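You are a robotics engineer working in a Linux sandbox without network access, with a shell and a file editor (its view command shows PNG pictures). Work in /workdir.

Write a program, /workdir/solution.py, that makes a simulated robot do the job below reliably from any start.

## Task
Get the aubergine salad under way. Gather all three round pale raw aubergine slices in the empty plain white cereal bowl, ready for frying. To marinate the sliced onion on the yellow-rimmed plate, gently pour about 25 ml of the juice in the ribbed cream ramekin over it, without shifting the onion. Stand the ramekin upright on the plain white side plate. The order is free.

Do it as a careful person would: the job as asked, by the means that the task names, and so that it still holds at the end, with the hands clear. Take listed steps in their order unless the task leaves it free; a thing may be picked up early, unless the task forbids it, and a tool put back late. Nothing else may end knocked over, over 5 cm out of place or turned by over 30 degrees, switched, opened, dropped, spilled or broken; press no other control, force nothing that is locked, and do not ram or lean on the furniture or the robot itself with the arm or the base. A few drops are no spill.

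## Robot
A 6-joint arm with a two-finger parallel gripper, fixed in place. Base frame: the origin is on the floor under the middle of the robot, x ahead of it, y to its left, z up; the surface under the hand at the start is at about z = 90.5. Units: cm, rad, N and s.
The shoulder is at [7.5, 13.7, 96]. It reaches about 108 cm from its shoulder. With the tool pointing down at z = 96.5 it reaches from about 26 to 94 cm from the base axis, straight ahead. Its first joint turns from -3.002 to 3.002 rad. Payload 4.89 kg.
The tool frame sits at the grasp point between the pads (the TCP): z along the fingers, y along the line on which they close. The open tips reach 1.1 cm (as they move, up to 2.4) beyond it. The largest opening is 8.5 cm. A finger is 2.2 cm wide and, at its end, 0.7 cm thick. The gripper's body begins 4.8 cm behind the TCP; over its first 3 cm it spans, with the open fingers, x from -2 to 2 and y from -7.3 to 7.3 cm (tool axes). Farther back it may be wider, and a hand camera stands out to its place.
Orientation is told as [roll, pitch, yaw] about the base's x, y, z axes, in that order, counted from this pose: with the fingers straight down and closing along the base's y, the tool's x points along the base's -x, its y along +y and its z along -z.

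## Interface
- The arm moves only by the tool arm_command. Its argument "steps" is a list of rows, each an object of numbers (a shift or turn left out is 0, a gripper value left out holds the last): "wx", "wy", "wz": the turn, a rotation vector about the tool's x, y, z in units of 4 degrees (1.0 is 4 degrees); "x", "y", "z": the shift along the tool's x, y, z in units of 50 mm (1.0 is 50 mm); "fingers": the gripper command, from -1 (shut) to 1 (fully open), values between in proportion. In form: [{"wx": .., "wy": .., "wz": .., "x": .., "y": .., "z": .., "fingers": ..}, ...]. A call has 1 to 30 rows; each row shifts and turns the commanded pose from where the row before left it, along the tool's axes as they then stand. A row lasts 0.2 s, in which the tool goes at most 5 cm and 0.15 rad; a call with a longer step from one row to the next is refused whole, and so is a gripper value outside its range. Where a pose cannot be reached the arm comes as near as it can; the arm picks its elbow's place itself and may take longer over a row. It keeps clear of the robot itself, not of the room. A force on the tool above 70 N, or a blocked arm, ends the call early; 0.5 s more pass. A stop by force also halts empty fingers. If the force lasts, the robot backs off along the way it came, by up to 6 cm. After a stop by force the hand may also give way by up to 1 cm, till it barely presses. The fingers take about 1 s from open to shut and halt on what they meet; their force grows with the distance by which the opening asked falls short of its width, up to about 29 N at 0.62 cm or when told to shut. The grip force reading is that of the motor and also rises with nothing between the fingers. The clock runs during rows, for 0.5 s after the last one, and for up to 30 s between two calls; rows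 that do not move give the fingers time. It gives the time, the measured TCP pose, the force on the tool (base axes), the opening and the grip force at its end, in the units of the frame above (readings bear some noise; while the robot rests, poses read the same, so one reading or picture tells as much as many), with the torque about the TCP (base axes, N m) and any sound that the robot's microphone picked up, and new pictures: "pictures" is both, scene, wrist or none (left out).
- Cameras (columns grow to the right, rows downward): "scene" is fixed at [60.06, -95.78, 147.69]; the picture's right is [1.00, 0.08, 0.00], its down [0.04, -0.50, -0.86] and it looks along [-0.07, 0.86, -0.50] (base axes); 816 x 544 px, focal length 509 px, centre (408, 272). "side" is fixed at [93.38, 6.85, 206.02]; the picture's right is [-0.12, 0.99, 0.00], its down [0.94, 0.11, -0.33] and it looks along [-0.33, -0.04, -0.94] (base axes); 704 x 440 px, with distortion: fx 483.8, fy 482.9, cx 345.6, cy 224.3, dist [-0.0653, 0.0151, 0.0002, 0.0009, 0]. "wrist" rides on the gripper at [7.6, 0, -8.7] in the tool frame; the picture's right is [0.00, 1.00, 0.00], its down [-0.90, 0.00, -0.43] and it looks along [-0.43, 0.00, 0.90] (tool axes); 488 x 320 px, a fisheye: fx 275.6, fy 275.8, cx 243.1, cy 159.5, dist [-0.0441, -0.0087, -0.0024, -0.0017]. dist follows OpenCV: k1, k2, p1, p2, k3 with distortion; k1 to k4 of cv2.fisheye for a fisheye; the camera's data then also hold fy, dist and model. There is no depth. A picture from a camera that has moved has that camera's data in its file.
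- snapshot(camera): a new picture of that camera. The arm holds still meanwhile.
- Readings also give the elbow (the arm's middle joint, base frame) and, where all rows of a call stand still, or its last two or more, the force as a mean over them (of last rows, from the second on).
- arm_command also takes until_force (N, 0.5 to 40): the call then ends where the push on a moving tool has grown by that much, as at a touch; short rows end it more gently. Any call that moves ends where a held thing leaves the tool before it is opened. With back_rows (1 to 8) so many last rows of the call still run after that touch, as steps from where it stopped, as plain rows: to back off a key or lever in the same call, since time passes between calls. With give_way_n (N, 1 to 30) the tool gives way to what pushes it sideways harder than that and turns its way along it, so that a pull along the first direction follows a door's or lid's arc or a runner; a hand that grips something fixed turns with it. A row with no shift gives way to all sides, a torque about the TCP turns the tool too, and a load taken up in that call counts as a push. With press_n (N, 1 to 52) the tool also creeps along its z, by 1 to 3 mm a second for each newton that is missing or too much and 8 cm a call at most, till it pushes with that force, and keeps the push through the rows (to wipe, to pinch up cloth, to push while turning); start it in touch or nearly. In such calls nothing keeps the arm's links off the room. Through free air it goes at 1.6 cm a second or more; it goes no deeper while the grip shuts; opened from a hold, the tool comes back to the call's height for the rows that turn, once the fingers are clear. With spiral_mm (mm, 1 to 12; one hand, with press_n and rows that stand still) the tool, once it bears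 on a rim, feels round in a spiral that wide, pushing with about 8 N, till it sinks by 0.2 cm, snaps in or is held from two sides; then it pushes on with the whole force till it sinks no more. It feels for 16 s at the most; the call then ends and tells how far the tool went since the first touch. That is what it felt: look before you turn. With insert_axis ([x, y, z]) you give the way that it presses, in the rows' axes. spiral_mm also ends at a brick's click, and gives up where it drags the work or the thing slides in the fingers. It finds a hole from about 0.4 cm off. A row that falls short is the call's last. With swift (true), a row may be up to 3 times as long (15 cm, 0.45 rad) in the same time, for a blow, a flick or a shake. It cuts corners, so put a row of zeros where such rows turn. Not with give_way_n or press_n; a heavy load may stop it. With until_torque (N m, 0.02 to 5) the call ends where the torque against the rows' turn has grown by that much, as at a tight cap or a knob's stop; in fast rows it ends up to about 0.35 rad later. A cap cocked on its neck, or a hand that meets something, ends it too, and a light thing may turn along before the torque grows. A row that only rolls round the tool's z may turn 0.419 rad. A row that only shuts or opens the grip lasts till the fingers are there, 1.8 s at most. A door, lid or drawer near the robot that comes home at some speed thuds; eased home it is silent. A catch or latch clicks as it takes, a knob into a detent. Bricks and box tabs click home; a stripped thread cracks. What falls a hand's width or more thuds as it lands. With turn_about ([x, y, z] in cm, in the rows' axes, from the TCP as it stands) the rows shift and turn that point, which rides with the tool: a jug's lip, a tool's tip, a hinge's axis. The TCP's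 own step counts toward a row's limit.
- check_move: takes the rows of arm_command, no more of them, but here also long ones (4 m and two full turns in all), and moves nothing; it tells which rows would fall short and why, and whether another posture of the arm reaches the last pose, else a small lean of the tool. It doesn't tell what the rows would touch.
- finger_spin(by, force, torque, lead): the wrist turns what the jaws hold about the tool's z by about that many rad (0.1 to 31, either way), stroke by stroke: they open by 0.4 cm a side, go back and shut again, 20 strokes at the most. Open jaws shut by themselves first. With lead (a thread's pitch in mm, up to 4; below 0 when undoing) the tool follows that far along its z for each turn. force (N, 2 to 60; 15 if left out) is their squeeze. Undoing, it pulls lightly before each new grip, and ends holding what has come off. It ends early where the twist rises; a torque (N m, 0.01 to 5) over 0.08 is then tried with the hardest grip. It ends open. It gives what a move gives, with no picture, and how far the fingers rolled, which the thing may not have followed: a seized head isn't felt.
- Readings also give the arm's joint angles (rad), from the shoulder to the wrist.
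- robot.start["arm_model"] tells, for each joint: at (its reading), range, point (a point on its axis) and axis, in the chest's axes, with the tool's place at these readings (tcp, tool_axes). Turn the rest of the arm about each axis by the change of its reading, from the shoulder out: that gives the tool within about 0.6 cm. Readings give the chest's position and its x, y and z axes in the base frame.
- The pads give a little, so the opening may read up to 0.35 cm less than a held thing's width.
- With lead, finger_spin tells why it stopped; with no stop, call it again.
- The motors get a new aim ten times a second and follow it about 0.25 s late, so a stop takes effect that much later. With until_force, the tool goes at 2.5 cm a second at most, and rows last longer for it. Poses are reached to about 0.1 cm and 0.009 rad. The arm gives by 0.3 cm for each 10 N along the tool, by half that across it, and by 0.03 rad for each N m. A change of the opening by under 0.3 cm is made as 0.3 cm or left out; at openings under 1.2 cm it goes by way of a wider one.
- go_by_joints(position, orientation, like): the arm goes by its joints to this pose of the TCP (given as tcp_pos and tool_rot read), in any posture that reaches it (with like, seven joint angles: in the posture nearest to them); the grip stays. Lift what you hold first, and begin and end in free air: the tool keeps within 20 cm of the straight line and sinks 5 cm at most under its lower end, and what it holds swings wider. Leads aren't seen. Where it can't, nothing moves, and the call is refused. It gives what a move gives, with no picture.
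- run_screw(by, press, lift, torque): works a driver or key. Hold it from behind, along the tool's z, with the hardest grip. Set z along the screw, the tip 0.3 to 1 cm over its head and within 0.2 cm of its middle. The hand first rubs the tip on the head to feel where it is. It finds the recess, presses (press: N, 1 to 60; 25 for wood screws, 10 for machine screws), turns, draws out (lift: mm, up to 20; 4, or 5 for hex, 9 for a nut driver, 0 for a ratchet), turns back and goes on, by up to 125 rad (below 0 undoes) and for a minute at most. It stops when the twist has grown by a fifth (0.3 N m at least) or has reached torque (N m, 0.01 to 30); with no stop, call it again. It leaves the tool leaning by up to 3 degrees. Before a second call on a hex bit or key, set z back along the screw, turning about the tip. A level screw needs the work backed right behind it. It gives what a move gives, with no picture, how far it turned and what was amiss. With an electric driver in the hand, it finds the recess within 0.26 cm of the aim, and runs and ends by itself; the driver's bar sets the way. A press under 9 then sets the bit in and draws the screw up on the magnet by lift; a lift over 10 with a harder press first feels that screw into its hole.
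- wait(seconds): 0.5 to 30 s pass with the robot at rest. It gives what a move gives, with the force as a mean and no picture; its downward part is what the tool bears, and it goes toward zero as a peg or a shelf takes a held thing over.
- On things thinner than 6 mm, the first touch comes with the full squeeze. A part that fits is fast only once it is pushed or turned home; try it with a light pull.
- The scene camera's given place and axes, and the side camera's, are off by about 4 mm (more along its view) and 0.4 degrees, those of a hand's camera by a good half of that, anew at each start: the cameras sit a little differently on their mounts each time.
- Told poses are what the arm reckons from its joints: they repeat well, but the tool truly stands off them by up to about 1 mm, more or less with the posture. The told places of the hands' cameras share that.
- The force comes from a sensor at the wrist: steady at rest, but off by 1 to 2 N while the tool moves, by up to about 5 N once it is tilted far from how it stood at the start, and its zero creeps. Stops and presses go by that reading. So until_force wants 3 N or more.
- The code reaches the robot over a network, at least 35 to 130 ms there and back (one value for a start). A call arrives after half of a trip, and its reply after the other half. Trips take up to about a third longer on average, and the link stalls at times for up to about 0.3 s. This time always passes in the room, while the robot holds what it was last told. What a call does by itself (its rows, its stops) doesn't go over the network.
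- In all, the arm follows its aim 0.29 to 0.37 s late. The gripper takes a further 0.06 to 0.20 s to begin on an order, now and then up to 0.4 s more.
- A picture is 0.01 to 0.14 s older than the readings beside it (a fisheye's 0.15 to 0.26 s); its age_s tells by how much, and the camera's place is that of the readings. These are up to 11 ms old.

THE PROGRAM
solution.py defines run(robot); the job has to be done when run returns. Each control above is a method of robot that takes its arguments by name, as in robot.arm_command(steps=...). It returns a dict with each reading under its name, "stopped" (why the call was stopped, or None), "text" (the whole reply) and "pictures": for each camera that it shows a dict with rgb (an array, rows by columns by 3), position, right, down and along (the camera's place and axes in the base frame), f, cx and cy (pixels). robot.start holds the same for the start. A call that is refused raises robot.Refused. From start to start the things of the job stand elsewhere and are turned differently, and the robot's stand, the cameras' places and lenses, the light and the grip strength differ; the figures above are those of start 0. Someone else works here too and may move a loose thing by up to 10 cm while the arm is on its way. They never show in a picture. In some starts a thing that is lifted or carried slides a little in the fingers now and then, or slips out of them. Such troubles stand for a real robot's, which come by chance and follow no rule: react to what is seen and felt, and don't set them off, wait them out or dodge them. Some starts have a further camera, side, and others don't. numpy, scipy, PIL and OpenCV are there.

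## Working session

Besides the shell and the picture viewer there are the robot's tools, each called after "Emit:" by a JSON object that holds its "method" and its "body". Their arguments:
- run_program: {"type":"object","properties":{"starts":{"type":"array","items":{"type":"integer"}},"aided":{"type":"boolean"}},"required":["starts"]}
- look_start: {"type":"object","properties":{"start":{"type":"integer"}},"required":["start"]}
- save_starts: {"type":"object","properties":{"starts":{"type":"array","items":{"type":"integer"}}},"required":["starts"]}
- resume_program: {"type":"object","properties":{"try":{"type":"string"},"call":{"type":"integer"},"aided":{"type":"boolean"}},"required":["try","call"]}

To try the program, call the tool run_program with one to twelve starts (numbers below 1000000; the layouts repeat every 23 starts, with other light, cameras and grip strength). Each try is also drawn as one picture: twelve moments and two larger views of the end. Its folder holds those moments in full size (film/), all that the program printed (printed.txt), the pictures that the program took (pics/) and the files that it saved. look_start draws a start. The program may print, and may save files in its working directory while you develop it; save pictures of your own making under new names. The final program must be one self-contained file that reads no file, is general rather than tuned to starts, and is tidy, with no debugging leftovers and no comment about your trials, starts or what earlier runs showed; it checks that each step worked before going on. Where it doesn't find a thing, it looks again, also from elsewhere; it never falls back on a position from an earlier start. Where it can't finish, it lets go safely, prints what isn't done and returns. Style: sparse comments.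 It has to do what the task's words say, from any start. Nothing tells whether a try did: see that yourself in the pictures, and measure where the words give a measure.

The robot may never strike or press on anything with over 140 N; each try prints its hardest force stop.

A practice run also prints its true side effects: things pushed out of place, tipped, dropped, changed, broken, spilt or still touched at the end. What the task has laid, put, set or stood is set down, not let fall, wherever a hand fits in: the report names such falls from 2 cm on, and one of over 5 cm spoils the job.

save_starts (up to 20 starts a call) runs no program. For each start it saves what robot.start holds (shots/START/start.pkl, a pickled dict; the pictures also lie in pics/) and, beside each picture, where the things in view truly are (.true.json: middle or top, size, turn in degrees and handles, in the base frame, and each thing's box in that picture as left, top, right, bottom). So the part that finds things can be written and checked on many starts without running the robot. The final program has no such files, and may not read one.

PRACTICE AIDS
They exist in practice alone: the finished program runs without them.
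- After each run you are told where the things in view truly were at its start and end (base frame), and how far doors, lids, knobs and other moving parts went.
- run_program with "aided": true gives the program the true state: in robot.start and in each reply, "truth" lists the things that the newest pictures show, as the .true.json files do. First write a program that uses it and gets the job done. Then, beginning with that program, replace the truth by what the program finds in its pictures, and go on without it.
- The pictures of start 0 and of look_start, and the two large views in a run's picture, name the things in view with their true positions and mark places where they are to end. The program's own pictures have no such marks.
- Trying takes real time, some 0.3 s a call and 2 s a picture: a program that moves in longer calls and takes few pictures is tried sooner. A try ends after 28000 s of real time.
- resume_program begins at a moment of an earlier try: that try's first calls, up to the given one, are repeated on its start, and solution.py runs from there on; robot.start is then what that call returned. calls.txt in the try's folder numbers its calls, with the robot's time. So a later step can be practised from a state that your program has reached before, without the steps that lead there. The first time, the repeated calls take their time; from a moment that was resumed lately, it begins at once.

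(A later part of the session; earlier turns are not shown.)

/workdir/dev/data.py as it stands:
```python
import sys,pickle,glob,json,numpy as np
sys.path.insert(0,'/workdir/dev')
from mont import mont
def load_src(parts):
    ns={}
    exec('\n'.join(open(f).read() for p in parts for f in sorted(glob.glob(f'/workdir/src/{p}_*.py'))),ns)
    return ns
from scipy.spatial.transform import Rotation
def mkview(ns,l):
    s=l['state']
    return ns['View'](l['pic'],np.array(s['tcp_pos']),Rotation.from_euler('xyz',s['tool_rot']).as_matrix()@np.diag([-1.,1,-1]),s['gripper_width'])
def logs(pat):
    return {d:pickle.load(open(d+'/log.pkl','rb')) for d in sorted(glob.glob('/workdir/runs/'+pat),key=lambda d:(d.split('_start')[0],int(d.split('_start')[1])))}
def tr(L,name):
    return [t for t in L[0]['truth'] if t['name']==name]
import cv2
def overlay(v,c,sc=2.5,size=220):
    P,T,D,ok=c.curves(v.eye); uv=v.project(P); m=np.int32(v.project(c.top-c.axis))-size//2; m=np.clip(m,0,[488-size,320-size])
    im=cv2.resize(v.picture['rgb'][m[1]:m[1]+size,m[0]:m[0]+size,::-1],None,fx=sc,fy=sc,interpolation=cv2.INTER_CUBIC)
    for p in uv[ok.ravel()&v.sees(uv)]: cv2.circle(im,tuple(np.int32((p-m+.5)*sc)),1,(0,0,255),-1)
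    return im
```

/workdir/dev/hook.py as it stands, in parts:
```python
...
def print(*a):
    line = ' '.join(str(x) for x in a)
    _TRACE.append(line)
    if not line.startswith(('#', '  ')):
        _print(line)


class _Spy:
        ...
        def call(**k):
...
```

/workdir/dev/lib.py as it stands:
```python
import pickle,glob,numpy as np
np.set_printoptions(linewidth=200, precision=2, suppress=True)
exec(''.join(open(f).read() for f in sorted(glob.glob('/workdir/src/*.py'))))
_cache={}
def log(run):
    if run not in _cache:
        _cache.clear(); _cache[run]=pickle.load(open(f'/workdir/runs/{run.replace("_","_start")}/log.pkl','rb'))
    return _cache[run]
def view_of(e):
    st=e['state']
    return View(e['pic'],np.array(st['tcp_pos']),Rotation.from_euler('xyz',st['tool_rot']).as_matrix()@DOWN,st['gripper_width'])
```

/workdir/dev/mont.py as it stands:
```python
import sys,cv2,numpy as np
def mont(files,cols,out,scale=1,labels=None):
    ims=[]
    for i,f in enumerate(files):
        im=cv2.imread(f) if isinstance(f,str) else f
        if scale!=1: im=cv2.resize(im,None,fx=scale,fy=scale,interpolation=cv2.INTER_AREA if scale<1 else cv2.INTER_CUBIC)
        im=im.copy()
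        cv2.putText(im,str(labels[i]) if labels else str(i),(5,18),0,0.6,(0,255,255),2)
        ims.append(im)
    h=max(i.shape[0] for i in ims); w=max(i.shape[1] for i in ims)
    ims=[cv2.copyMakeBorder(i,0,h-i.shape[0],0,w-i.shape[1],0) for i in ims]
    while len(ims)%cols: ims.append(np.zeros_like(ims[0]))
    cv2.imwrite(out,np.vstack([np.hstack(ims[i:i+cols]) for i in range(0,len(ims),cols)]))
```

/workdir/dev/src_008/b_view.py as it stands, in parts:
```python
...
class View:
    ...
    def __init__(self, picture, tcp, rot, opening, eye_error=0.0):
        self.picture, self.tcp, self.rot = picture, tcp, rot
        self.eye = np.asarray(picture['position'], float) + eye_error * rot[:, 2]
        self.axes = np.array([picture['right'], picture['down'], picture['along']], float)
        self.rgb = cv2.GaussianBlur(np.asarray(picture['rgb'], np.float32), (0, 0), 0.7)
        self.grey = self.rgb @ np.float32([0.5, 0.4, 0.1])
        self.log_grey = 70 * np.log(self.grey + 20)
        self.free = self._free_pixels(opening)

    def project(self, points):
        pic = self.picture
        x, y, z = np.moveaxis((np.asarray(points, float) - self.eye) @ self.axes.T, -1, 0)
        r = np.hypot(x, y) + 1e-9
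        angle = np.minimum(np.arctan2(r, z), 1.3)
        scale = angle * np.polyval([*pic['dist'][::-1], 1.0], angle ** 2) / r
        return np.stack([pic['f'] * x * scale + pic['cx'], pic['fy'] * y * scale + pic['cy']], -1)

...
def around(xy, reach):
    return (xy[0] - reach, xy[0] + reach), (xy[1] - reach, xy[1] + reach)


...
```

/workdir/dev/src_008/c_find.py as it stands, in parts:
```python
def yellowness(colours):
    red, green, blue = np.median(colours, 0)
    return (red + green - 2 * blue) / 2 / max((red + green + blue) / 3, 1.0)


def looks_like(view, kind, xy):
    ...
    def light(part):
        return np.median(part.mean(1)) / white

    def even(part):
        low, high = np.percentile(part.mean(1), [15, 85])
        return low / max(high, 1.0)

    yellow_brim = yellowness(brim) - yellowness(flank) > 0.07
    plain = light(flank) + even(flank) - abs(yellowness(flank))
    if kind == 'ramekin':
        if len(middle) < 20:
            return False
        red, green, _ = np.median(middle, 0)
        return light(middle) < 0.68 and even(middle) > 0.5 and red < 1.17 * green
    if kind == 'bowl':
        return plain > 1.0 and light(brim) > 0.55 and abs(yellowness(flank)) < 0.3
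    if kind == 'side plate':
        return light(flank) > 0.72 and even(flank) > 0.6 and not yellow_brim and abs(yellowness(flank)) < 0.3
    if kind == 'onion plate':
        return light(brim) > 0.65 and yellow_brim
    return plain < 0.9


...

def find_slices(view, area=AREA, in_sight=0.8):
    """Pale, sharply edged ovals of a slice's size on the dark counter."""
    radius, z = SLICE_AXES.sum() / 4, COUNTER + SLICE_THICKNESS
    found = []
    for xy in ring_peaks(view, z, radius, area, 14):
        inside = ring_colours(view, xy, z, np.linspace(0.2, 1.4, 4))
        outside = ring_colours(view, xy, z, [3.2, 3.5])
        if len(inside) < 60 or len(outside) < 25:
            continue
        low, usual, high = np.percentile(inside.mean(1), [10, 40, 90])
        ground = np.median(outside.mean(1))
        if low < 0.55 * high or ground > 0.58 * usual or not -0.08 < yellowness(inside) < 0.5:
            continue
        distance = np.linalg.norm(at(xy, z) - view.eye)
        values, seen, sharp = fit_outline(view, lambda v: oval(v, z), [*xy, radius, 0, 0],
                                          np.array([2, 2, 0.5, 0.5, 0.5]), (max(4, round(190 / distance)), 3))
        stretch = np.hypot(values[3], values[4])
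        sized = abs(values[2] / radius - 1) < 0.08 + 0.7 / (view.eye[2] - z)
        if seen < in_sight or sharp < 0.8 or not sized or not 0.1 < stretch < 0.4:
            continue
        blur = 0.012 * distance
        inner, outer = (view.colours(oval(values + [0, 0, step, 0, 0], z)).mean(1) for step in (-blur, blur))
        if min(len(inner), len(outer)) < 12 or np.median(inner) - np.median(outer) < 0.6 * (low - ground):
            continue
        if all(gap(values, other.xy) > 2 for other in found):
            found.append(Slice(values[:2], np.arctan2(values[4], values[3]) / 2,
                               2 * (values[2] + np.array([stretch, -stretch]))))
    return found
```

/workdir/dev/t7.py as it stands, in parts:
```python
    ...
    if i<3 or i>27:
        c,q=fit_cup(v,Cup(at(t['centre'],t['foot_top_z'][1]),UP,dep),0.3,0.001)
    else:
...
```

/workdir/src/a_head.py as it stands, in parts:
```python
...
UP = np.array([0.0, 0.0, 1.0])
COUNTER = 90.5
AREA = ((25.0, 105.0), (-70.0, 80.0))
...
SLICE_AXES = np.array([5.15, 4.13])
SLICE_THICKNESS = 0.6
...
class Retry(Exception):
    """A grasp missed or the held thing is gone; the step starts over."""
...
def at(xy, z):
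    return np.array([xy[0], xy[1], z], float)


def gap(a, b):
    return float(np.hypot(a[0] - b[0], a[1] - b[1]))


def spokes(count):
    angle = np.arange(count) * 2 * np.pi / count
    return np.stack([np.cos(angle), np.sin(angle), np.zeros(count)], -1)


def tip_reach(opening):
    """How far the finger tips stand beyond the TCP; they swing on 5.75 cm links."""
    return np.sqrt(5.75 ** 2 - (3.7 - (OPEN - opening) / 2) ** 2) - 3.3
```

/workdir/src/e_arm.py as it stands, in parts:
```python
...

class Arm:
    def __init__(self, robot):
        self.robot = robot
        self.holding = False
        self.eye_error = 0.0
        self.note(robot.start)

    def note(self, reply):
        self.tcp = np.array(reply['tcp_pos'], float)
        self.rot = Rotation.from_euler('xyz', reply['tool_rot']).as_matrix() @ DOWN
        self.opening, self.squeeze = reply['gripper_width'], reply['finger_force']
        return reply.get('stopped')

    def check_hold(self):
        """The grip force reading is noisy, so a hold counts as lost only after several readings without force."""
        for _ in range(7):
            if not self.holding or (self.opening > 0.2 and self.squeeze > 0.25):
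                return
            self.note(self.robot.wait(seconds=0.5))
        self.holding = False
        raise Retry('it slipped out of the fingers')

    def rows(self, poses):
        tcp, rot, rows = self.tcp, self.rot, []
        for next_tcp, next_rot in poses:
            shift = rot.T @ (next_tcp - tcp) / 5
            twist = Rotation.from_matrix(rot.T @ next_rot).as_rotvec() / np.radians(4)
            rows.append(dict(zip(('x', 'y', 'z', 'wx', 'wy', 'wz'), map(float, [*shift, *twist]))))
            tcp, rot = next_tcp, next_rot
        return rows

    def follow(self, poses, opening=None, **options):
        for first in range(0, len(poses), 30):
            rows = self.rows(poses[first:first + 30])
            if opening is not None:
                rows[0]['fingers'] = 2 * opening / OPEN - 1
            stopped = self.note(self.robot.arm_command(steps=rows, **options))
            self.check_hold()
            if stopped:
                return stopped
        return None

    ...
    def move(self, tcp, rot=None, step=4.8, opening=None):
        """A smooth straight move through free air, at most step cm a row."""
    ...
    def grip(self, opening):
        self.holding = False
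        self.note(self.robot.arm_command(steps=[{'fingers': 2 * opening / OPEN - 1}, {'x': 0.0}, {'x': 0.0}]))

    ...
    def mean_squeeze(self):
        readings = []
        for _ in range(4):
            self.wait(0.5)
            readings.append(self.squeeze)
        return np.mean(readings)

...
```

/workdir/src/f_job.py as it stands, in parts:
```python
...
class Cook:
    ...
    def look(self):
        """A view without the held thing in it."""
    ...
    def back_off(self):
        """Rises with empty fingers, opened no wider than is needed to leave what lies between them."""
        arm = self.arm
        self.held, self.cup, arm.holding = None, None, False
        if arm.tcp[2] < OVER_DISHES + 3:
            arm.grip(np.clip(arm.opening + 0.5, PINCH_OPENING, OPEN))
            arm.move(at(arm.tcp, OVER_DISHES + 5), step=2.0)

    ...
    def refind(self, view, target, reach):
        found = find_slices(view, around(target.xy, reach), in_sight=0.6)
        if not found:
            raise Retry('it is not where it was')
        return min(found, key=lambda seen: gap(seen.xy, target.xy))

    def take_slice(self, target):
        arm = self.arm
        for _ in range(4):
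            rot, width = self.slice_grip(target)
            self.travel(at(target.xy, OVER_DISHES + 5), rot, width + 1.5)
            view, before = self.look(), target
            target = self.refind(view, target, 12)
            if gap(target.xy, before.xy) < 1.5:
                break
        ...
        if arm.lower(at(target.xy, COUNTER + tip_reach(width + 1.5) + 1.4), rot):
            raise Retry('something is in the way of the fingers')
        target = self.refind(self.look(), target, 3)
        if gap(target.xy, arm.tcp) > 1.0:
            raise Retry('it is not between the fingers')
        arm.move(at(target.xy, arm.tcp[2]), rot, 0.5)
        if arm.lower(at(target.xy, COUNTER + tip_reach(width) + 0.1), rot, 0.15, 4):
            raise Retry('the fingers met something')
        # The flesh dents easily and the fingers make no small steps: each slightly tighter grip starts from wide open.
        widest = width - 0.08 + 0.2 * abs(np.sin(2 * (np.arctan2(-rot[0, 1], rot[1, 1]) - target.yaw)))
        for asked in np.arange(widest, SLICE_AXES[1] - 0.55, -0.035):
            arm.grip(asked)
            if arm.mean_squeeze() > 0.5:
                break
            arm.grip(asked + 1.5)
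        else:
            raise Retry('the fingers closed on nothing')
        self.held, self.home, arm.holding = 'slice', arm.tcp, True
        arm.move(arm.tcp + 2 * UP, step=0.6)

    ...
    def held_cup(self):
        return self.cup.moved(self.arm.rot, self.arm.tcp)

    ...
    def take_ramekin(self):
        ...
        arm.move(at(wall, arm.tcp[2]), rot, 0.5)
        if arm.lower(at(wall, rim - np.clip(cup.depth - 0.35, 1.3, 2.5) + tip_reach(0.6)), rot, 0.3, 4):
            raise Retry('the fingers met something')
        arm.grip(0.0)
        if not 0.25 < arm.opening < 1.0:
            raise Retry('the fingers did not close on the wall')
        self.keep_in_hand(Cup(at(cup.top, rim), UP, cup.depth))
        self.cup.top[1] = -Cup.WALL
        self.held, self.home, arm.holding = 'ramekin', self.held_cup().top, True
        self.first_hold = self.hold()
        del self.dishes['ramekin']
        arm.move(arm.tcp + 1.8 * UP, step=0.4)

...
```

```bash
cd /workdir && python3 - <<'E'
p='src/c_find.py'; s=open(p).read()
s=s.replace('''    plain = light(flank) + even(flank) - abs(yellowness(flank))
''','''    pale = -0.45 < yellowness(flank) < 0.3
    plain = light(flank) + even(flank) - max(yellowness(flank), 0)
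''')
s=s.replace('''        return plain > 1.0 and light(brim) > 0.55 and abs(yellowness(flank)) < 0.3
''','''        # From close by, the shaded floor fills a part of the flank's ring.
        distance = np.linalg.norm(at(xy, COUNTER + height) - view.eye)
        return pale and plain > np.interp(distance, [20, 50], [0.75, 1.0]) and light(brim) > 0.5
''')
s=s.replace("return light(flank) > 0.72 and even(flank) > 0.6 and not yellow_brim and abs(yellowness(flank)) < 0.3","return pale and light(flank) > 0.72 and even(flank) > 0.6 and not yellow_brim")
s=s.replace("    return plain < 0.9\n","    return plain < 0.95\n")
s=s.replace('''def find_slices(view, area=AREA, in_sight=0.8):
    """Pale, sharply edged ovals of a slice's size on the dark counter."""
    radius, z = SLICE_AXES.sum() / 4, COUNTER + SLICE_THICKNESS
''','''def find_slices(view, area=None):
    """Pale, sharply edged ovals of a slice's size on the dark counter; in a given area the hand may hide or shade them."""
    radius, z = SLICE_AXES.sum() / 4, COUNTER + SLICE_THICKNESS
    area, in_sight, evenness = (AREA, 0.8, 0.55) if area is None else (area, 0.6, 0.3)
''')
s=s.replace("if low < 0.55 * high or ground","if low < evenness * high or ground")
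s=s.replace("not 0.1 < stretch < 0.4:","not 0.1 < stretch < 0.45:")
s+='''

def slice_in_fingers(view):
    """Whether pale flesh with dark skin along its near edge shows between the finger tips."""
    rays = spokes(48)[np.arange(-6, 7), None] * np.arange(1.0, 3.6, 0.06)[:, None]
    pixels = view.project(view.tcp + (rays + [0, 0, tip_reach(view.opening) - 0.5]) @ view.rot.T)
    green = map_coordinates(view.rgb[..., 1], [pixels[..., 1], pixels[..., 0]], order=1) + 15
    flesh = np.median(green[:, :10], 1)
    return np.median(flesh) > 85 and np.percentile(1 - green.min(1) / flesh, 25) > 0.28
'''
open(p,'w').write(s)
p='src/b_view.py'; s=open(p).read()
s=s.replace("self.picture, self.tcp, self.rot = picture, tcp, rot","self.picture, self.tcp, self.rot, self.opening = picture, tcp, rot, opening")
open(p,'w').write(s)
p='src/e_arm.py'; s=open(p).read()
a=s.index("    def check_hold"); b=s.index("    def rows(")
s=s[:a]+s[b:]
s=s.replace('''class Arm:
    def __init__(self, robot):
        self.robot = robot
        self.holding = False
''','''class Arm:
    """Moves in the base frame; while something is held, still_holds() is asked after each call."""

    def __init__(self, robot):
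        self.robot = robot
        self.still_holds = None
''')
s=s.replace('''            self.check_hold()
            if stopped:''','''            if self.still_holds and not self.still_holds():
                self.still_holds = None
                raise Retry('it slipped out of the fingers')
            if stopped:''')
s=s.replace("        self.holding = False\n","        self.still_holds = None\n").replace("        self.check_hold()\n","")
open(p,'w').write(s)
p='src/f_job.py'; s=open(p).read()
s=s.replace("self.held, self.cup, arm.holding = None, None, False","self.held = self.cup = arm.still_holds = None")
s=s.replace("find_slices(view, around(target.xy, reach), in_sight=0.6)","find_slices(view, around(target.xy, reach))")
a=s.index("        # The flesh dents easily"); b=s.index("        arm.move(arm.tcp + 2 * UP, step=0.6)")
s=s[:a]+'''        self.close_lightly(width + 0.2 * abs(np.sin(2 * (np.arctan2(-rot[0, 1], rot[1, 1]) - target.yaw))))
        self.held, self.home = 'slice', arm.tcp
        arm.still_holds = lambda: arm.squeeze > 0.25 or slice_in_fingers(arm.look())
'''+s[b:]
s=s.replace('''    def take_slice(self, target):''','''    def close_lightly(self, width):
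        """The flesh dents easily and the fingers make no small steps, so each tighter grip starts from wide open."""
        felt = 0.0
        for asked in np.arange(width - 0.09, SLICE_AXES[1] - 0.55, -0.035):
            self.arm.grip(asked)
            before, felt = felt, self.arm.mean_squeeze()
            if felt > 0.8 or (felt > 0.5 and before > 0.35):
                return
            self.arm.grip(asked + 1.5)
        raise Retry('the fingers closed on nothing')

    def take_slice(self, target):''')
s=s.replace("self.held, self.home, arm.holding = 'ramekin', self.held_cup().top, True","self.held, self.home = 'ramekin', self.held_cup().top\n        arm.still_holds = lambda: arm.opening > 0.2")
open(p,'w').write(s)
E
grep -n "holding" src/*.py; ./build.sh dev; cat dev/x2.py dev/v.py dev/heaps.py; grep -n "poured\|measure \|spot onion\|slid" runs/019_start48/trace.txt | grep -v "#" | cut -c1-160
```

```text
1034 solution.py


def _run(robot):
    global DRIP_SPOT
    cook = Cook(robot)
    arm = cook.arm
    for t in robot.start['truth']:
        kind = {'ramekin': 'ramekin', 'yellow-rimmed plate': 'onion plate', 'cereal bowl': 'bowl', 'side plate': 'side plate'}.get(t['name'])
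        if kind:
            cook.dishes[kind] = np.array(t['centre'][:2])
    layout = int(np.argmin([gap(cook.dishes['ramekin'], xy) for xy in LAYOUTS]))
    DRIP_SPOT = np.array(VARIANTS[layout % len(VARIANTS)])
    name = f'{DRIP_SPOT[0]},{DRIP_SPOT[1]}'

    def job():
        cook.measure_juice()
        eye = cook.cup_pose(at(cook.dishes['onion plate'] + [-2, -18], 106), 0.0)
        cook.travel(*eye)
        cook.spot(cook.look(), 'onion plate')
        cook.pour_portion()
        cook.travel(*eye)
        cook.look()
        print(name, [l.split()[1][:4] + '/' + l.split()[5][:4] for l in _TRACE if l.startswith('  poured')])
    cook.with_ramekin(job)
VARIANTS = [(x, y) for y in (-3.8, -3.0) for x in (0.0, 0.6, 1.2)]
from data import *
ns=load_src('ab')
x,y=np.meshgrid(np.arange(-8,8,0.055),np.arange(-10.5,7.5,0.055),indexing='ij')
rows=[]
for d,L in logs(sys.argv[1]+'_*').items():
    plate=[t['centre'] for l in L for t in l['truth'] if t['name']=='yellow-rimmed plate'][0]
    P=np.stack([x+plate[0],y+plate[1],0*x+92.1],-1)
    def plan(l):
        v=mkview(ns,l); return cv2.remap(l['pic']['rgb'][...,::-1].copy(),np.float32(v.project(P)),None,cv2.INTER_CUBIC)
    E=[l for l in L if l['cam']=='wrist' and l['state']['tcp_pos'][2]>104.5 and abs(l['state']['tool_rot'][0])<0.15 and l['tag']!='hover']
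    a,b=plan(E[0]),plan(E[-1])
    def c(a):
        a=cv2.GaussianBlur(a.astype(np.float32),(0,0),2); return a/a.mean((0,1))*128
    s,_=cv2.phaseCorrelate(c(a)[...,1].copy(),c(b)[...,1].copy())
    b=cv2.warpAffine(b,np.float32([[1,0,-s[0]],[0,1,-s[1]]]),b.shape[1::-1],borderMode=cv2.BORDER_REPLICATE)
    name=open(d+'/printed.txt').read().strip().split('\n')[-1].split()[0]
    rows.append((name,d.split('start')[1],b,np.clip(128+2*(c(b)-c(a)),0,255).astype(np.uint8),a))
rows.sort(key=lambda r:r[0])
ims=[];lab=[]
for n,s,b,df,a in rows: ims+=[b,df]; lab+=[f'{n} {s}','']
mont(ims,6,'/workdir/dev/a.png',0.95,lab)
cv2.imwrite('/workdir/dev/b.png',cv2.resize(rows[0][4],None,fx=3,fy=3,interpolation=cv2.INTER_CUBIC))
103:  slide 0.1 hold 1.94
104:  measure [ 0.25 -4.4   0.63] [ 1.18 -3.63] 2.414 [0.98 0.75 1.   0.94] 70.00340999649225
109:  slide 0.1 hold 2.08
110:  spot onion plate [83.01  2.7 ] (array([82.82,  2.67]), np.float64(0.3525536515202338))
113:  slide 0.2 hold 2.08
114:  spot onion plate [82.82  2.67] (array([82.84,  2.76]), np.float64(0.46313763864044294))
117:  slide 0.25 hold 2.08
118:  spot onion plate [82.84  2.76] (array([82.84,  2.78]), np.float64(0.462738646412768))
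122:  slide 0.3 hold 2.08
123:  spot onion plate [82.84  2.78] (array([82.83,  2.8 ]), np.float64(0.4351157415942319))
127:  slide 0.3 hold 2.08
128:  spot onion plate [82.83  2.8 ] (array([82.83,  2.82]), np.float64(0.4059141609330813))
132:  slide 0.25 hold 2.08
133:  spot onion plate [82.83  2.82] (array([82.84,  2.85]), np.float64(0.3681018020570347))
139:  slide -0.1 hold 2.08
140:  measure [ 0.23 -4.4   0.65] [ 0.78 -3.72] 2.817 [0.95 0.65 1.   0.87] 49.09556631271824
141:  poured 20.90784368377401 tilt 39.833664217796596 error 0.7090650052650004
146:  slide 0.05 hold 2.06
147:  spot onion plate [82.84  2.85] (array([82.81,  2.66]), np.float64(0.3545684188704041))
150:  slide 0.25 hold 2.06
151:  spot onion plate [82.81  2.66] (array([82.85,  2.79]), np.float64(0.43119627179048725))
154:  slide -0.0 hold 2.06
155:  spot onion plate [82.85  2.79] (array([82.86,  2.82]), np.float64(0.39622975630772556))
158:  slide -0.05 hold 2.06
159:  spot onion plate [82.86  2.82] (array([82.85,  2.82]), np.float64(0.37217856970135843))
162:  slide -0.1 hold 2.06
163:  spot onion plate [82.85  2.82] (array([82.87,  2.83]), np.float64(0.3653805496444504))
166:  slide -0.05 hold 2.06
167:  spot onion plate [82.87  2.83] (array([82.85,  2.85]), np.float64(0.359537811905713))
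173:  slide -0.1 hold 2.06
174:  measure [ 0.22 -4.39  0.65] [ 0.65 -3.64] 2.834 [0.95 0.85 1.   0.85] 48.22266243535593
175:  poured 21.780747561136323 tilt 41.418350124219614 error 1.9494363688338465
180:  slide -0.0 hold 2.05
181:  spot onion plate [82.85  2.85] (array([82.83,  2.67]), np.float64(0.35494835380978385))
184:  slide -0.05 hold 2.05
185:  spot onion plate [82.83  2.67] (array([82.85,  2.82]), np.float64(0.40928511020669217))
188:  slide 0.05 hold 2.05
189:  spot onion plate [82.85  2.82] (array([82.83,  2.83]), np.float64(0.3836644183295143))
192:  slide 0.05 hold 2.05
193:  spot onion plate [82.83  2.83] (array([82.83,  2.84]), np.float64(0.3643791019018858))
196:  slide -0.0 hold 2.05
197:  spot onion plate [82.83  2.84] (array([82.86,  2.87]), np.float64(0.3640010681625803))
200:  slide -0.0 hold 2.05
201:  spot onion plate [82.86  2.87] (array([82.83,  2.86]), np.float64(0.34560370045976013))
207:  slide -0.1 hold 2.05
208:  measure [ 0.22 -4.39  0.65] [ 0.35 -3.67] 2.912 [0.98 1.   1.   0.81] 44.236833614325135
209:  poured 25.766576382167116 tilt 42.94527113389068 error 1.8269535952817049
214:  slide 0.1 hold 2.07
218:  slide -0.0 hold 2.07
222:  slide 0.05 hold 2.07
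230:3 slices laid in the bowl, 25.8 ml of juice poured.
```

```bash
cd /workdir && grep -n "pic.*pour" runs/019_start48/trace.txt | awk '{print $3}' | tr '\n' ' '; ls runs/019_start48/ runs/019_start48/film; cat > dev/t6.py <<'E'
from lib import *
from mont import mont
import sys
run=sys.argv[1]; plate=np.array([float(sys.argv[2]),float(sys.argv[3])])
x,y=np.meshgrid(np.arange(-9,9,0.04),np.arange(-10.5,8.5,0.04),indexing='ij')
P=np.stack([x+plate[0],y+plate[1],0*x+92.0],-1)
ims=[];lab=[]
for i in sys.argv[4].split(','):
    e=log(run)[int(i)]; v=view_of(e)
    ims.append(cv2.remap(e['pic']['rgb'][...,::-1].copy(),np.float32(v.project(P)),None,cv2.INTER_CUBIC)); lab.append(f"{i} {e['tag']}")
mont(ims,3,'/workdir/dev/a.png',1.0,lab)
E
cd dev; python3 - <<'E'
from lib import *
for i,e in enumerate(log('019_48')):
    if 'pour' in e['who']: print(i,e['tag'],round(np.degrees(e['state']['tool_rot'][0])),end='; ')
E
```

```text
21 22 23 24 25 26 27 28 29 30 31 32 33 34 35 36 37 38 39 40 41 42 runs/019_start48/:
calls.txt
film
film.png
log.pkl
pics
printed.txt
solution.py
trace.txt

runs/019_start48/film:
00_0s.png
01_25s.png
02_42s.png
03_65s.png
04_88s.png
05_111s.png
06_135s.png
07_172s.png
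08_216s.png
09_272s.png
10_322s.png
11_386s.png
21 measure_juice -1; 22 hover -3; 23 pour 22; 24 pour 25; 25 pour 29; 26 pour 33; 27 pour 36; 28 measure_juice -3; 29 hover -4; 30 pour 30; 31 pour 33; 32 pour 35; 33 pour 36; 34 pour 38; 35 measure_juice -4; 36 hover -4; 37 pour 31; 38 pour 34; 39 pour 36; 40 pour 37; 41 pour 39; 42 measure_juice -4; 
```

```bash
cd /workdir/dev && python3 t6.py 019_48 82.8 2.8 22,26,27,29,36,41
```

```text
(no output)
```

View /workdir/dev/a.png

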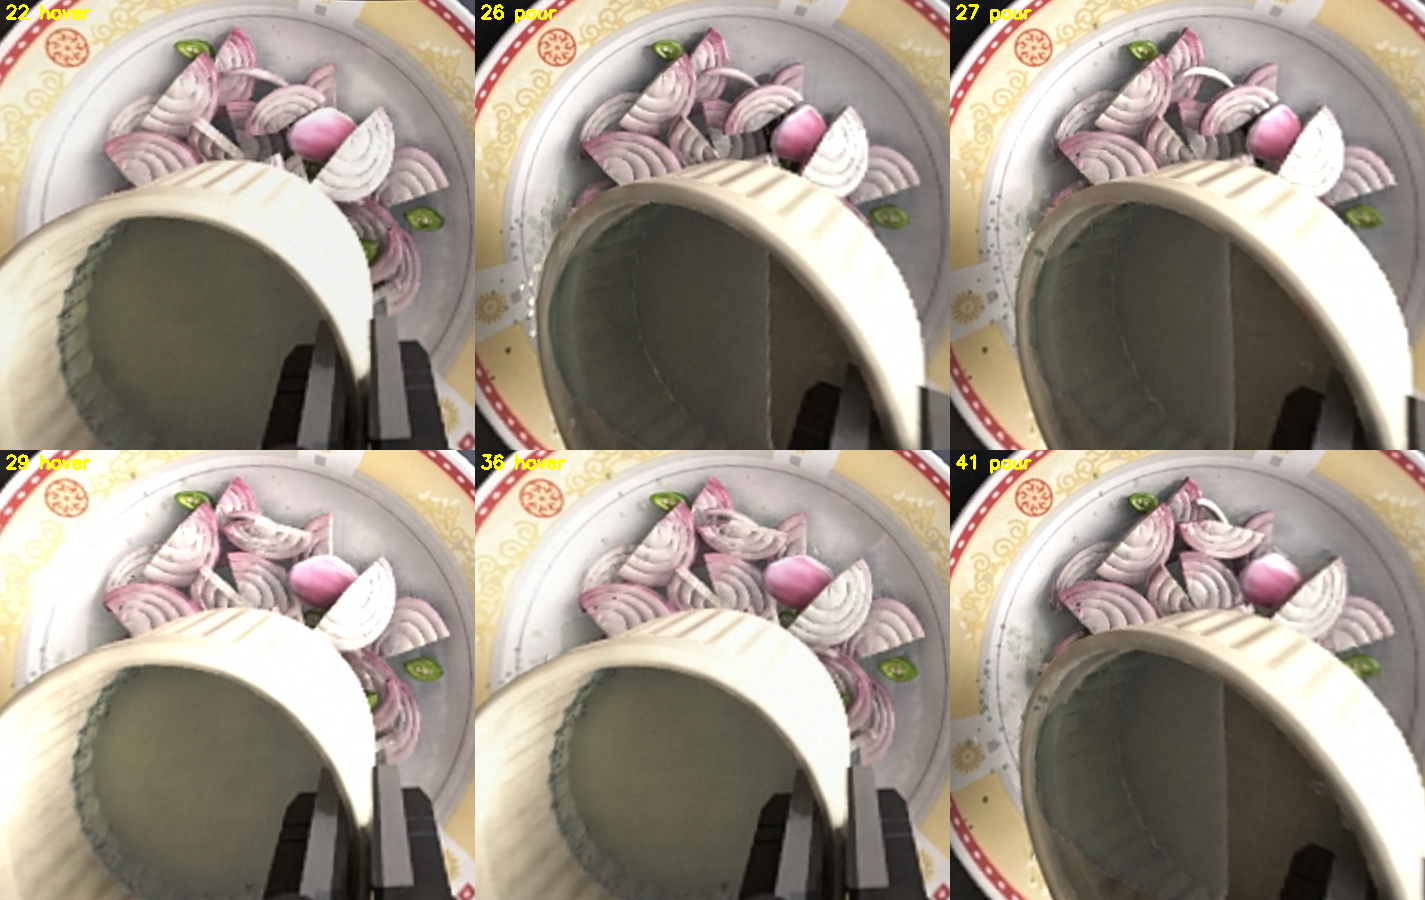

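View /workdir/runs/019_start48/film.png

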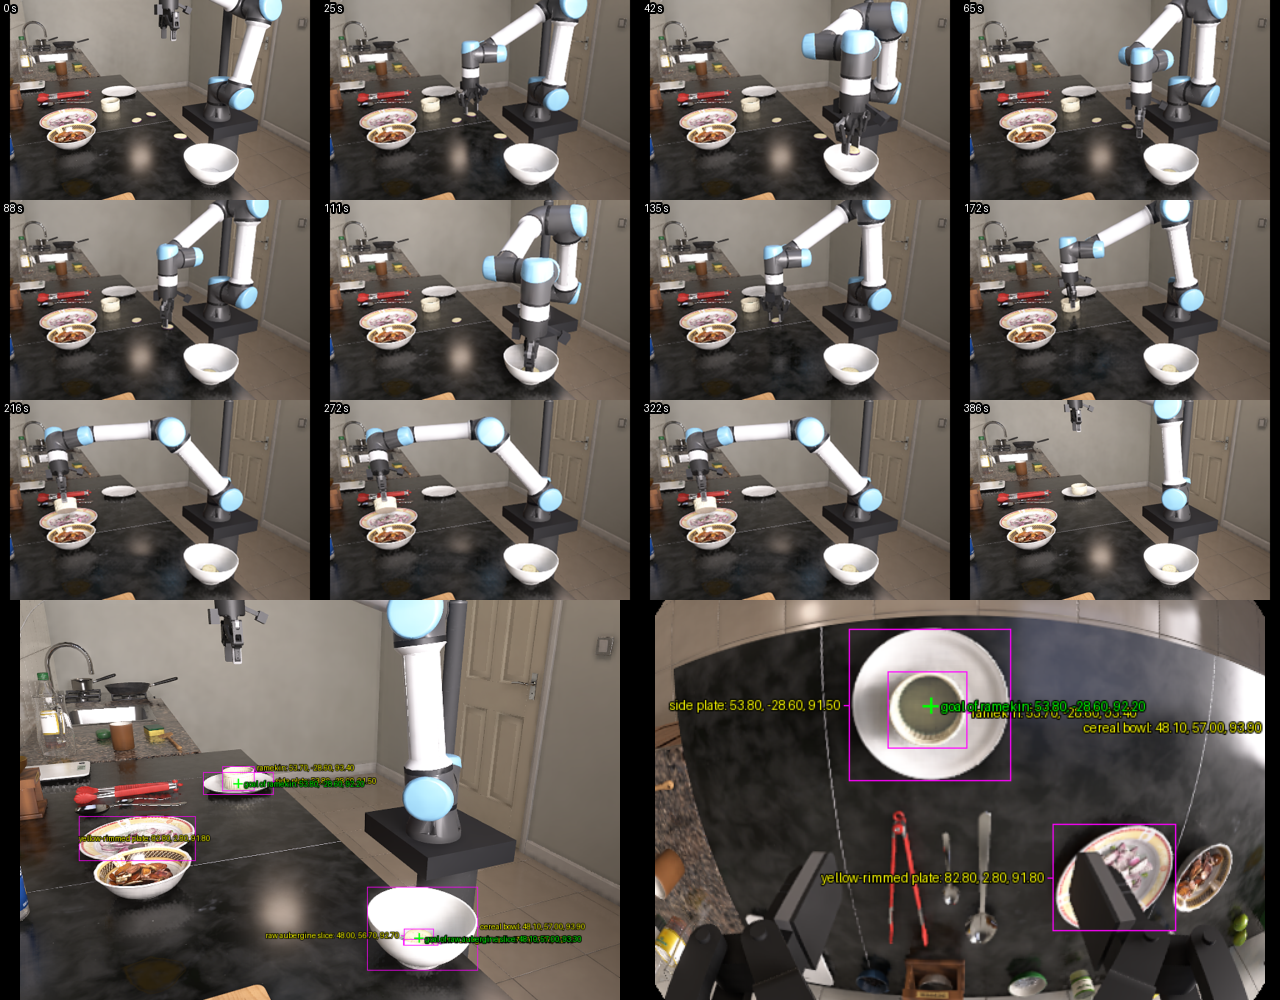

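```bash
cd /workdir/dev && python3 - <<'E'
from lib import *
import os
for d in sorted(glob.glob('/workdir/runs/01[0-8]_start*')):
    if d.endswith('start0') or d.endswith('start1'):
        print(os.path.basename(d), len(glob.glob(d[:d.index('_start')]+'_start*')), open(d+'/printed.txt').read().strip().split('\n')[-1][:100], os.path.exists(d+'/log.pkl'))
L=log('018_1')
plate=[t['centre'] for l in L for t in l['truth'] if t['name']=='yellow-rimmed plate'][0]
best=max(L,key=lambda l:sum('onion' in t['name'] for t in l['truth']))
print([sum('onion' in t['name'] or 'chilli' in t['name'] for t in l['truth']) for l in L])
for t in sorted(best['truth'],key=lambda t:t['centre'][0]):
    if ('onion' in t['name'] or 'chilli' in t['name']) and gap(t['centre'],plate)<12: print(t['name'][:12],np.round(np.array(t['centre'])-[plate[0],plate[1],90.5],1),t['size'],t['yaw'],t['tilt'],t['foot_top_z'])
E
```

```text
012_start0 12 slow plate [82.83  2.84] had 61.2 poured 23.9 True
012_start1 12 high plate [77.66  2.96] had 63.5 poured 24.7 True
013_start0 12 A.25 plate [82.82  2.84] had 61.3 poured 20.8 True
013_start1 12 A.6 plate [77.7   2.93] had 64.2 poured 24.8 True
016_start1 7 onion [77.64  2.86] had 63.9 poured 22.3 True
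017_start0 12 -4.8,-3.6/0.1/3.3 plate [82.82  2.75] had 69.3 poured 24.6 True
017_start1 12 -3.7,-3.6/0.1/3.3 plate [77.65  2.82] had 72.4 poured 27.5 True
018_start0 12 0.0,-3.8 ['20.8/-0.5', '22.9/0.15', '26.4/-0.7'] True
018_start1 12 0.6,-3.8 ['19.1/-0.0', '26.5/-0.3'] True
[9, 9, 9, 9, 9, 9, 9, 9, 9, 9, 9, 9, 9, 9, 9, 9, 9, 9, 9, 9, 9, 9, 9, 9]
onion sliver [-5.8  0.2  1.2] [2.9, 0.7, 0.3] 69.0 28 [91.1, 92.4]
outer onion  [-5.8 -1.1  1. ] [3.8, 1.9, 0.4] -35.0 12 [91.0, 92.1]
inner onion  [-5.3 -2.7  1.5] [2.3, 1.2, 0.4] -48.0 12 [91.5, 92.4]
middle onion [-5.1 -2.7  1.4] [3.0, 1.6, 0.4] -48.0 12 [91.4, 92.4]
outer onion  [-4.8 -2.6  1.4] [3.8, 2.0, 0.4] -48.0 12 [91.3, 92.4]
outer onion  [-4.7  1.1  1.5] [3.3, 1.6, 0.4] 100.0 7 [91.6, 92.4]
red onion pi [-3.5  2.7  1.6] [3.2, 2.3, 0.6] -123.0 40 [90.8, 93.5]
onion heart [-3.2  3.9  1.5] [1.6, 0.9, 0.4] -48.0 18 [91.5, 92.5]
inner onion  [-2.9  4.   1.6] [2.6, 1.4, 0.4] -47.0 18 [91.4, 92.7]
```

```bash
cd /workdir/dev && python3 heaps.py 018
```

```text
(no output)
```

View /workdir/dev/a.png

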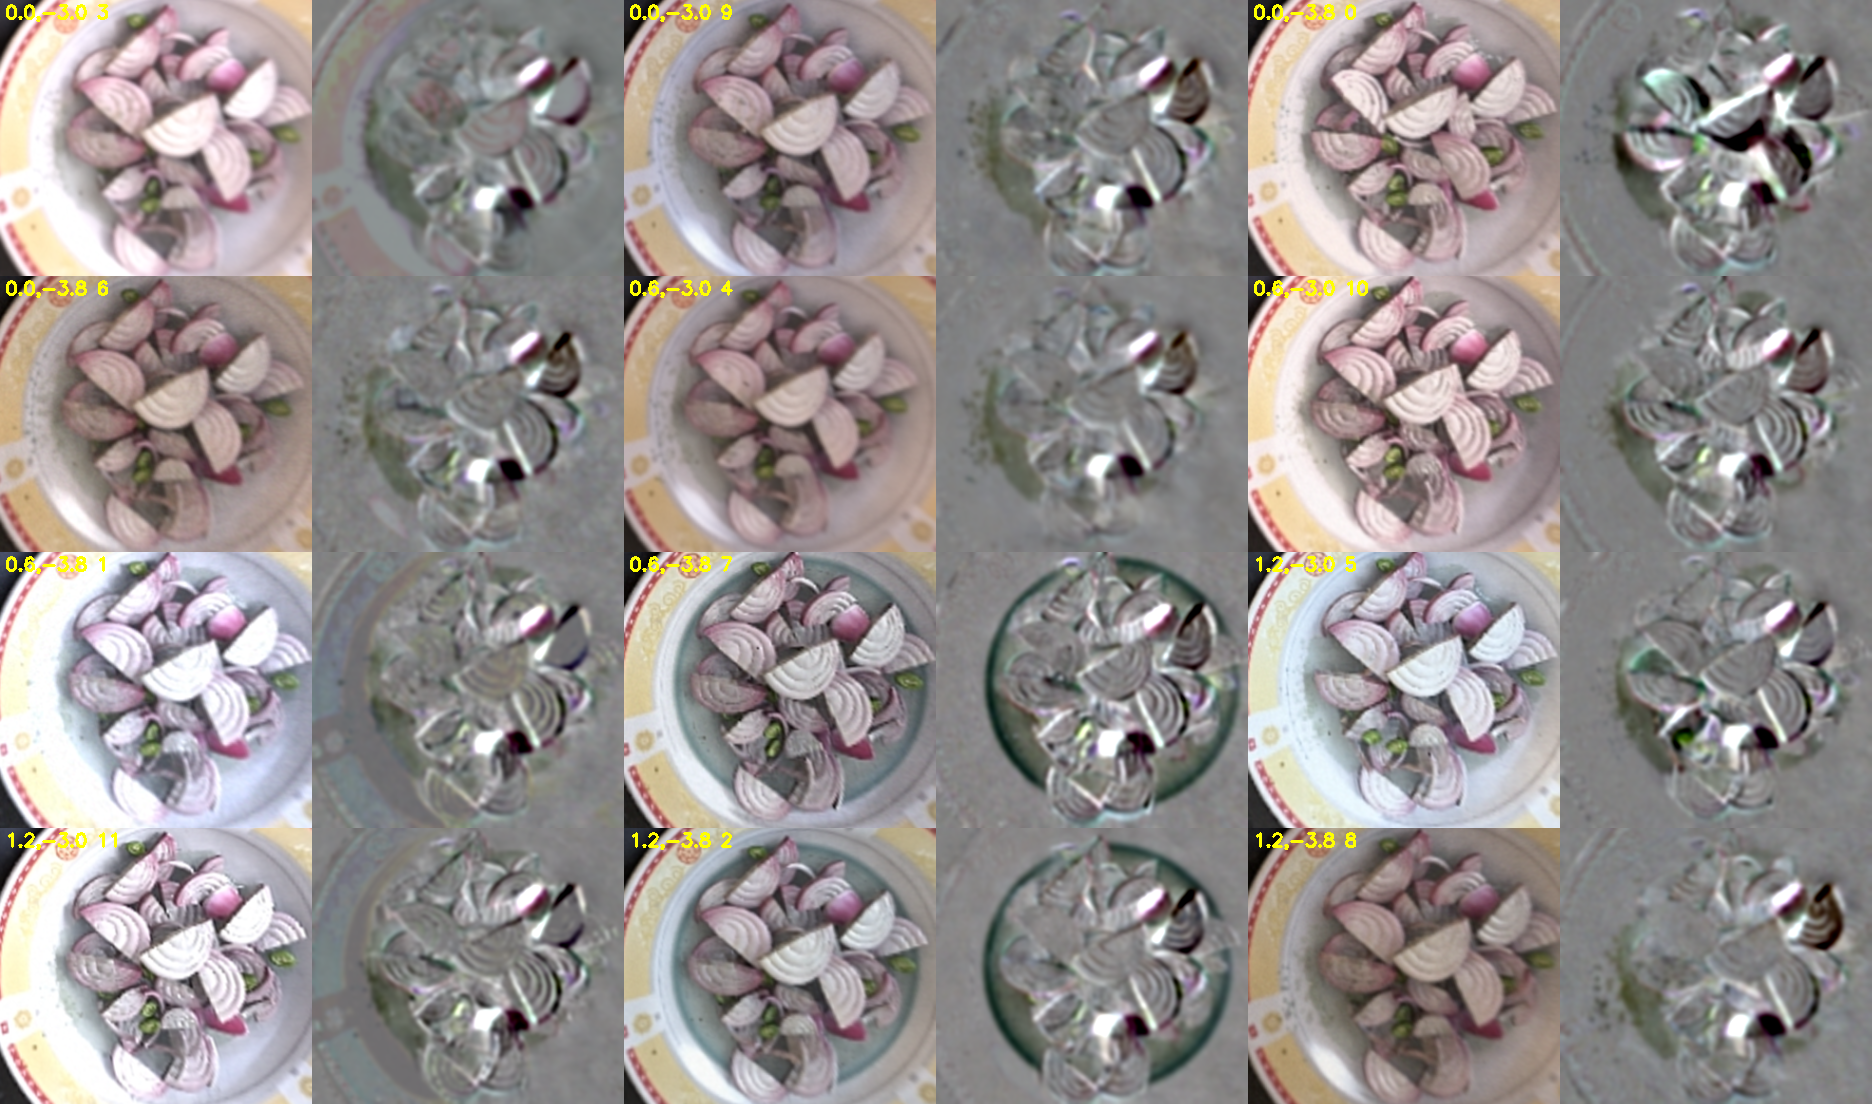

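View /workdir/dev/b.png

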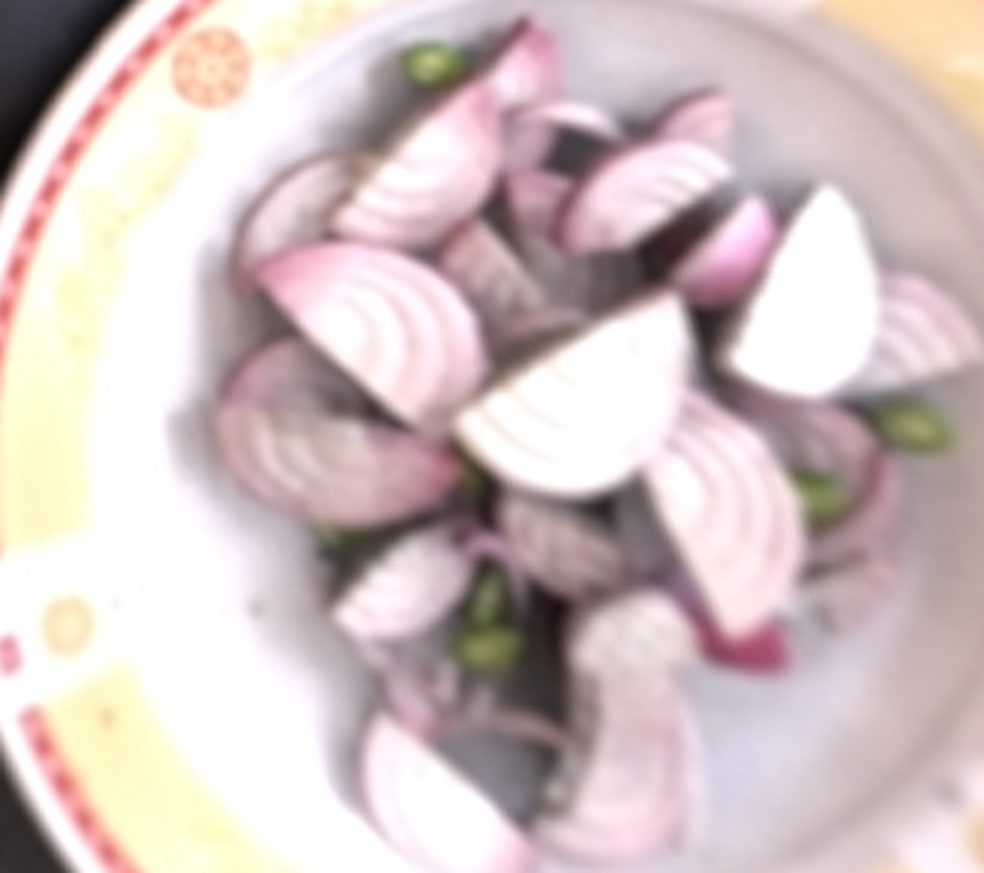

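```bash
cd /workdir/dev && cat > t7.py <<'E'
from lib import *
import sys
for run in sys.argv[1:]:
    L=log(run)
    plate=[t['centre'] for l in L for t in l['truth'] if t['name']=='yellow-rimmed plate'][0]
    print(run)
    for i,l in enumerate(L):
        out=[]
        for t in l['truth']:
            c=np.array(t['centre'])-[plate[0],plate[1],90.5]
            if 'onion' in t['name'] and gap(c,(-4,2))<3.2 and t['name'][:3] in('red','out'):
                out.append(f"{t['name'][:3]}({c[0]:.1f},{c[1]:.1f},{c[2]:.1f}) y{t['yaw']:.0f} t{t['tilt']}")
        if out: print('  ',i,l['state']['time_s'],l['tag'][:5],round(np.degrees(l['state']['tool_rot'][0])),' '.join(sorted(out)))
E
python3 t7.py 018_1 018_0
```

```text
018_1
   0 3.3 hover 0 out(-4.7,1.1,1.5) y100 t7 red(-3.5,2.7,1.6) y-123 t40
   1 7.6 take_ 0 out(-4.7,1.1,1.5) y100 t7 red(-3.5,2.7,1.6) y-123 t40
   2 19.1 measu -1 out(-4.7,1.1,1.5) y100 t7 red(-3.5,2.7,1.6) y-123 t40
   4 39.0 measu -2 out(-4.7,1.1,1.5) y100 t7 red(-3.5,2.7,1.6) y-123 t40
   5 49.9 hover -3 out(-2.6,4.1,1.7) y-47 t18
   11 101.2 measu -3 out(-4.7,1.2,1.5) y100 t7 red(-3.6,2.7,1.5) y-124 t33
   12 106.7 set_d -3 out(-4.7,1.2,1.5) y100 t7 red(-3.6,2.7,1.5) y-124 t33
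   13 113.4 hover 0 out(-4.7,1.2,1.5) y100 t7 red(-3.6,2.7,1.5) y-124 t33
   14 117.7 take_ 0 out(-4.7,1.2,1.5) y100 t7 red(-3.6,2.7,1.5) y-124 t33
   15 129.2 measu -1 out(-4.7,1.2,1.5) y100 t7 red(-3.6,2.7,1.5) y-124 t33
   16 140.0 hover -3 out(-2.6,4.1,1.6) y-48 t17
   22 184.1 measu -3 out(-4.6,1.2,1.5) y101 t7 red(-3.6,2.7,1.3) y-124 t26
018_0
   5 51.6 hover -3 out(-2.6,4.1,1.7) y-47 t18
   6 56.2 pour 23 out(-2.6,4.1,1.7) y-47 t18
   7 59.8 pour 26 out(-2.6,4.1,1.7) y-47 t18 red(-3.5,2.7,1.6) y-123 t40
   8 69.4 pour 29 out(-2.6,4.1,1.7) y-48 t18
   12 119.2 hover -2 out(-2.6,4.2,1.4) y-49 t9
   19 171.1 hover -2 out(-2.5,4.2,1.4) y-48 t5
```

```bash
cd /workdir && ls -d runs/014* runs/015* runs/016* | tr '\n' ' '; cat dev/x3.py; for d in runs/014_* runs/015_*; do tail -n 3 $d/printed.txt | cut -c1-200; done | head -50
```

```text
runs/014_start12 runs/014_start13 runs/014_start14 runs/014_start15 runs/014_start16 runs/014_start17 runs/014_start18 runs/014_start19 runs/014_start20 runs/014_start21 runs/014_start22 runs/014_start26 runs/015_start10 runs/016_start1 runs/016_start14 runs/016_start2 runs/016_start23 runs/016_start3 runs/016_start4 runs/016_start5 

def _run(robot):
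    cook = Cook(robot)
    arm = cook.arm
    for t in robot.start['truth']:
        kind = {'ramekin': 'ramekin', 'yellow-rimmed plate': 'onion plate', 'cereal bowl': 'bowl', 'side plate': 'side plate'}.get(t['name'])
        if kind:
            cook.dishes[kind] = np.array(t['centre'][:2])
    layout = int(np.argmin([gap(cook.dishes['ramekin'], xy) for xy in LAYOUTS]))

    def on_counter():
        left = cook.measure_juice()
        plate = cook.home[:2] - DRIP_SPOT + [0, -3.0]
        cook.travel(*cook.pour_pose(plate, 0.0))
        begin, end = brim_tilt(left), brim_tilt(left - 25)
        cook.tip(plate, begin - 0.09, 2.0)
        cook.tip(plate, begin - 0.04, 0.4)
        cook.tip(plate, end, 0.15)
        arm.wait(2)
        cook.tip(plate, 0.0, 2.5)
        print('had', round(left, 1), 'poured', round(left - cook.measure_juice(), 1))

    def on_onion():
        left = cook.measure_juice()
        cook.hover('onion plate', lambda xy: cook.pour_pose(xy, 0.0))
        plate = cook.dishes['onion plate']
        begin, end = brim_tilt(left), brim_tilt(left - 25)
        cook.tip(plate, begin - 0.09, 2.0)
        print('spot', cook.spot(cook.look(), 'onion plate'))
        cook.tip(plate, begin - 0.04, 0.4)
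        for t in np.linspace(begin - 0.04, end, 7)[1:]:
            cook.tip(plate, t, 0.1)
            robot.snapshot(camera='scene')
        print('spot', cook.spot(cook.look(), 'onion plate'))
        cook.tip(plate, 0.0, 2.5)
        print('onion', plate, 'had', round(left, 1), 'poured', round(left - cook.measure_juice(), 1))
    cook.with_ramekin(on_onion if layout in (1, 14, 0) else on_counter)
E.1 plate [87.65 -1.86] had 68.6 poured 22.2
C.1 plate [87.86  2.87] had 66.6 poured 26.8
B.1 plate [82.9   3.07] had 64.4 poured 25.5
A.06 plate [82.94 -2.2 ] had 66.9 poured 26.9
E.1 plate [77.62  7.7 ] had 69.1 poured 27.5
C.1 plate [87.52  2.54] had 65.1 poured 25.2
B.1 plate [87.93 -2.02] had 54.6 poured 22.9
A.06 plate [78.06  7.87] had 63.0 poured 23.1
E.1 plate [77.54  2.73] had 71.8 poured 25.4
C.1 plate [82.83  3.17] had 62.8 poured 23.7
B.1 plate [77.81 -2.23] had 72.7 poured 21.5
A.06 plate [77.83  2.99] had 64.4 poured 25.8
3.72 0.0 [0.2, -0.2, 0.4]
5.52 0.0 [0.0, -0.3, -0.5]
{'name': 'raw aubergine slice', 'centre': [43.8, 18.1, 90.8], 'size': [5.1, 4.1, 0.6], 'yaw': 119.0, 'tilt': 0, 'foot_top_z': [90.5, 91.1]}
```

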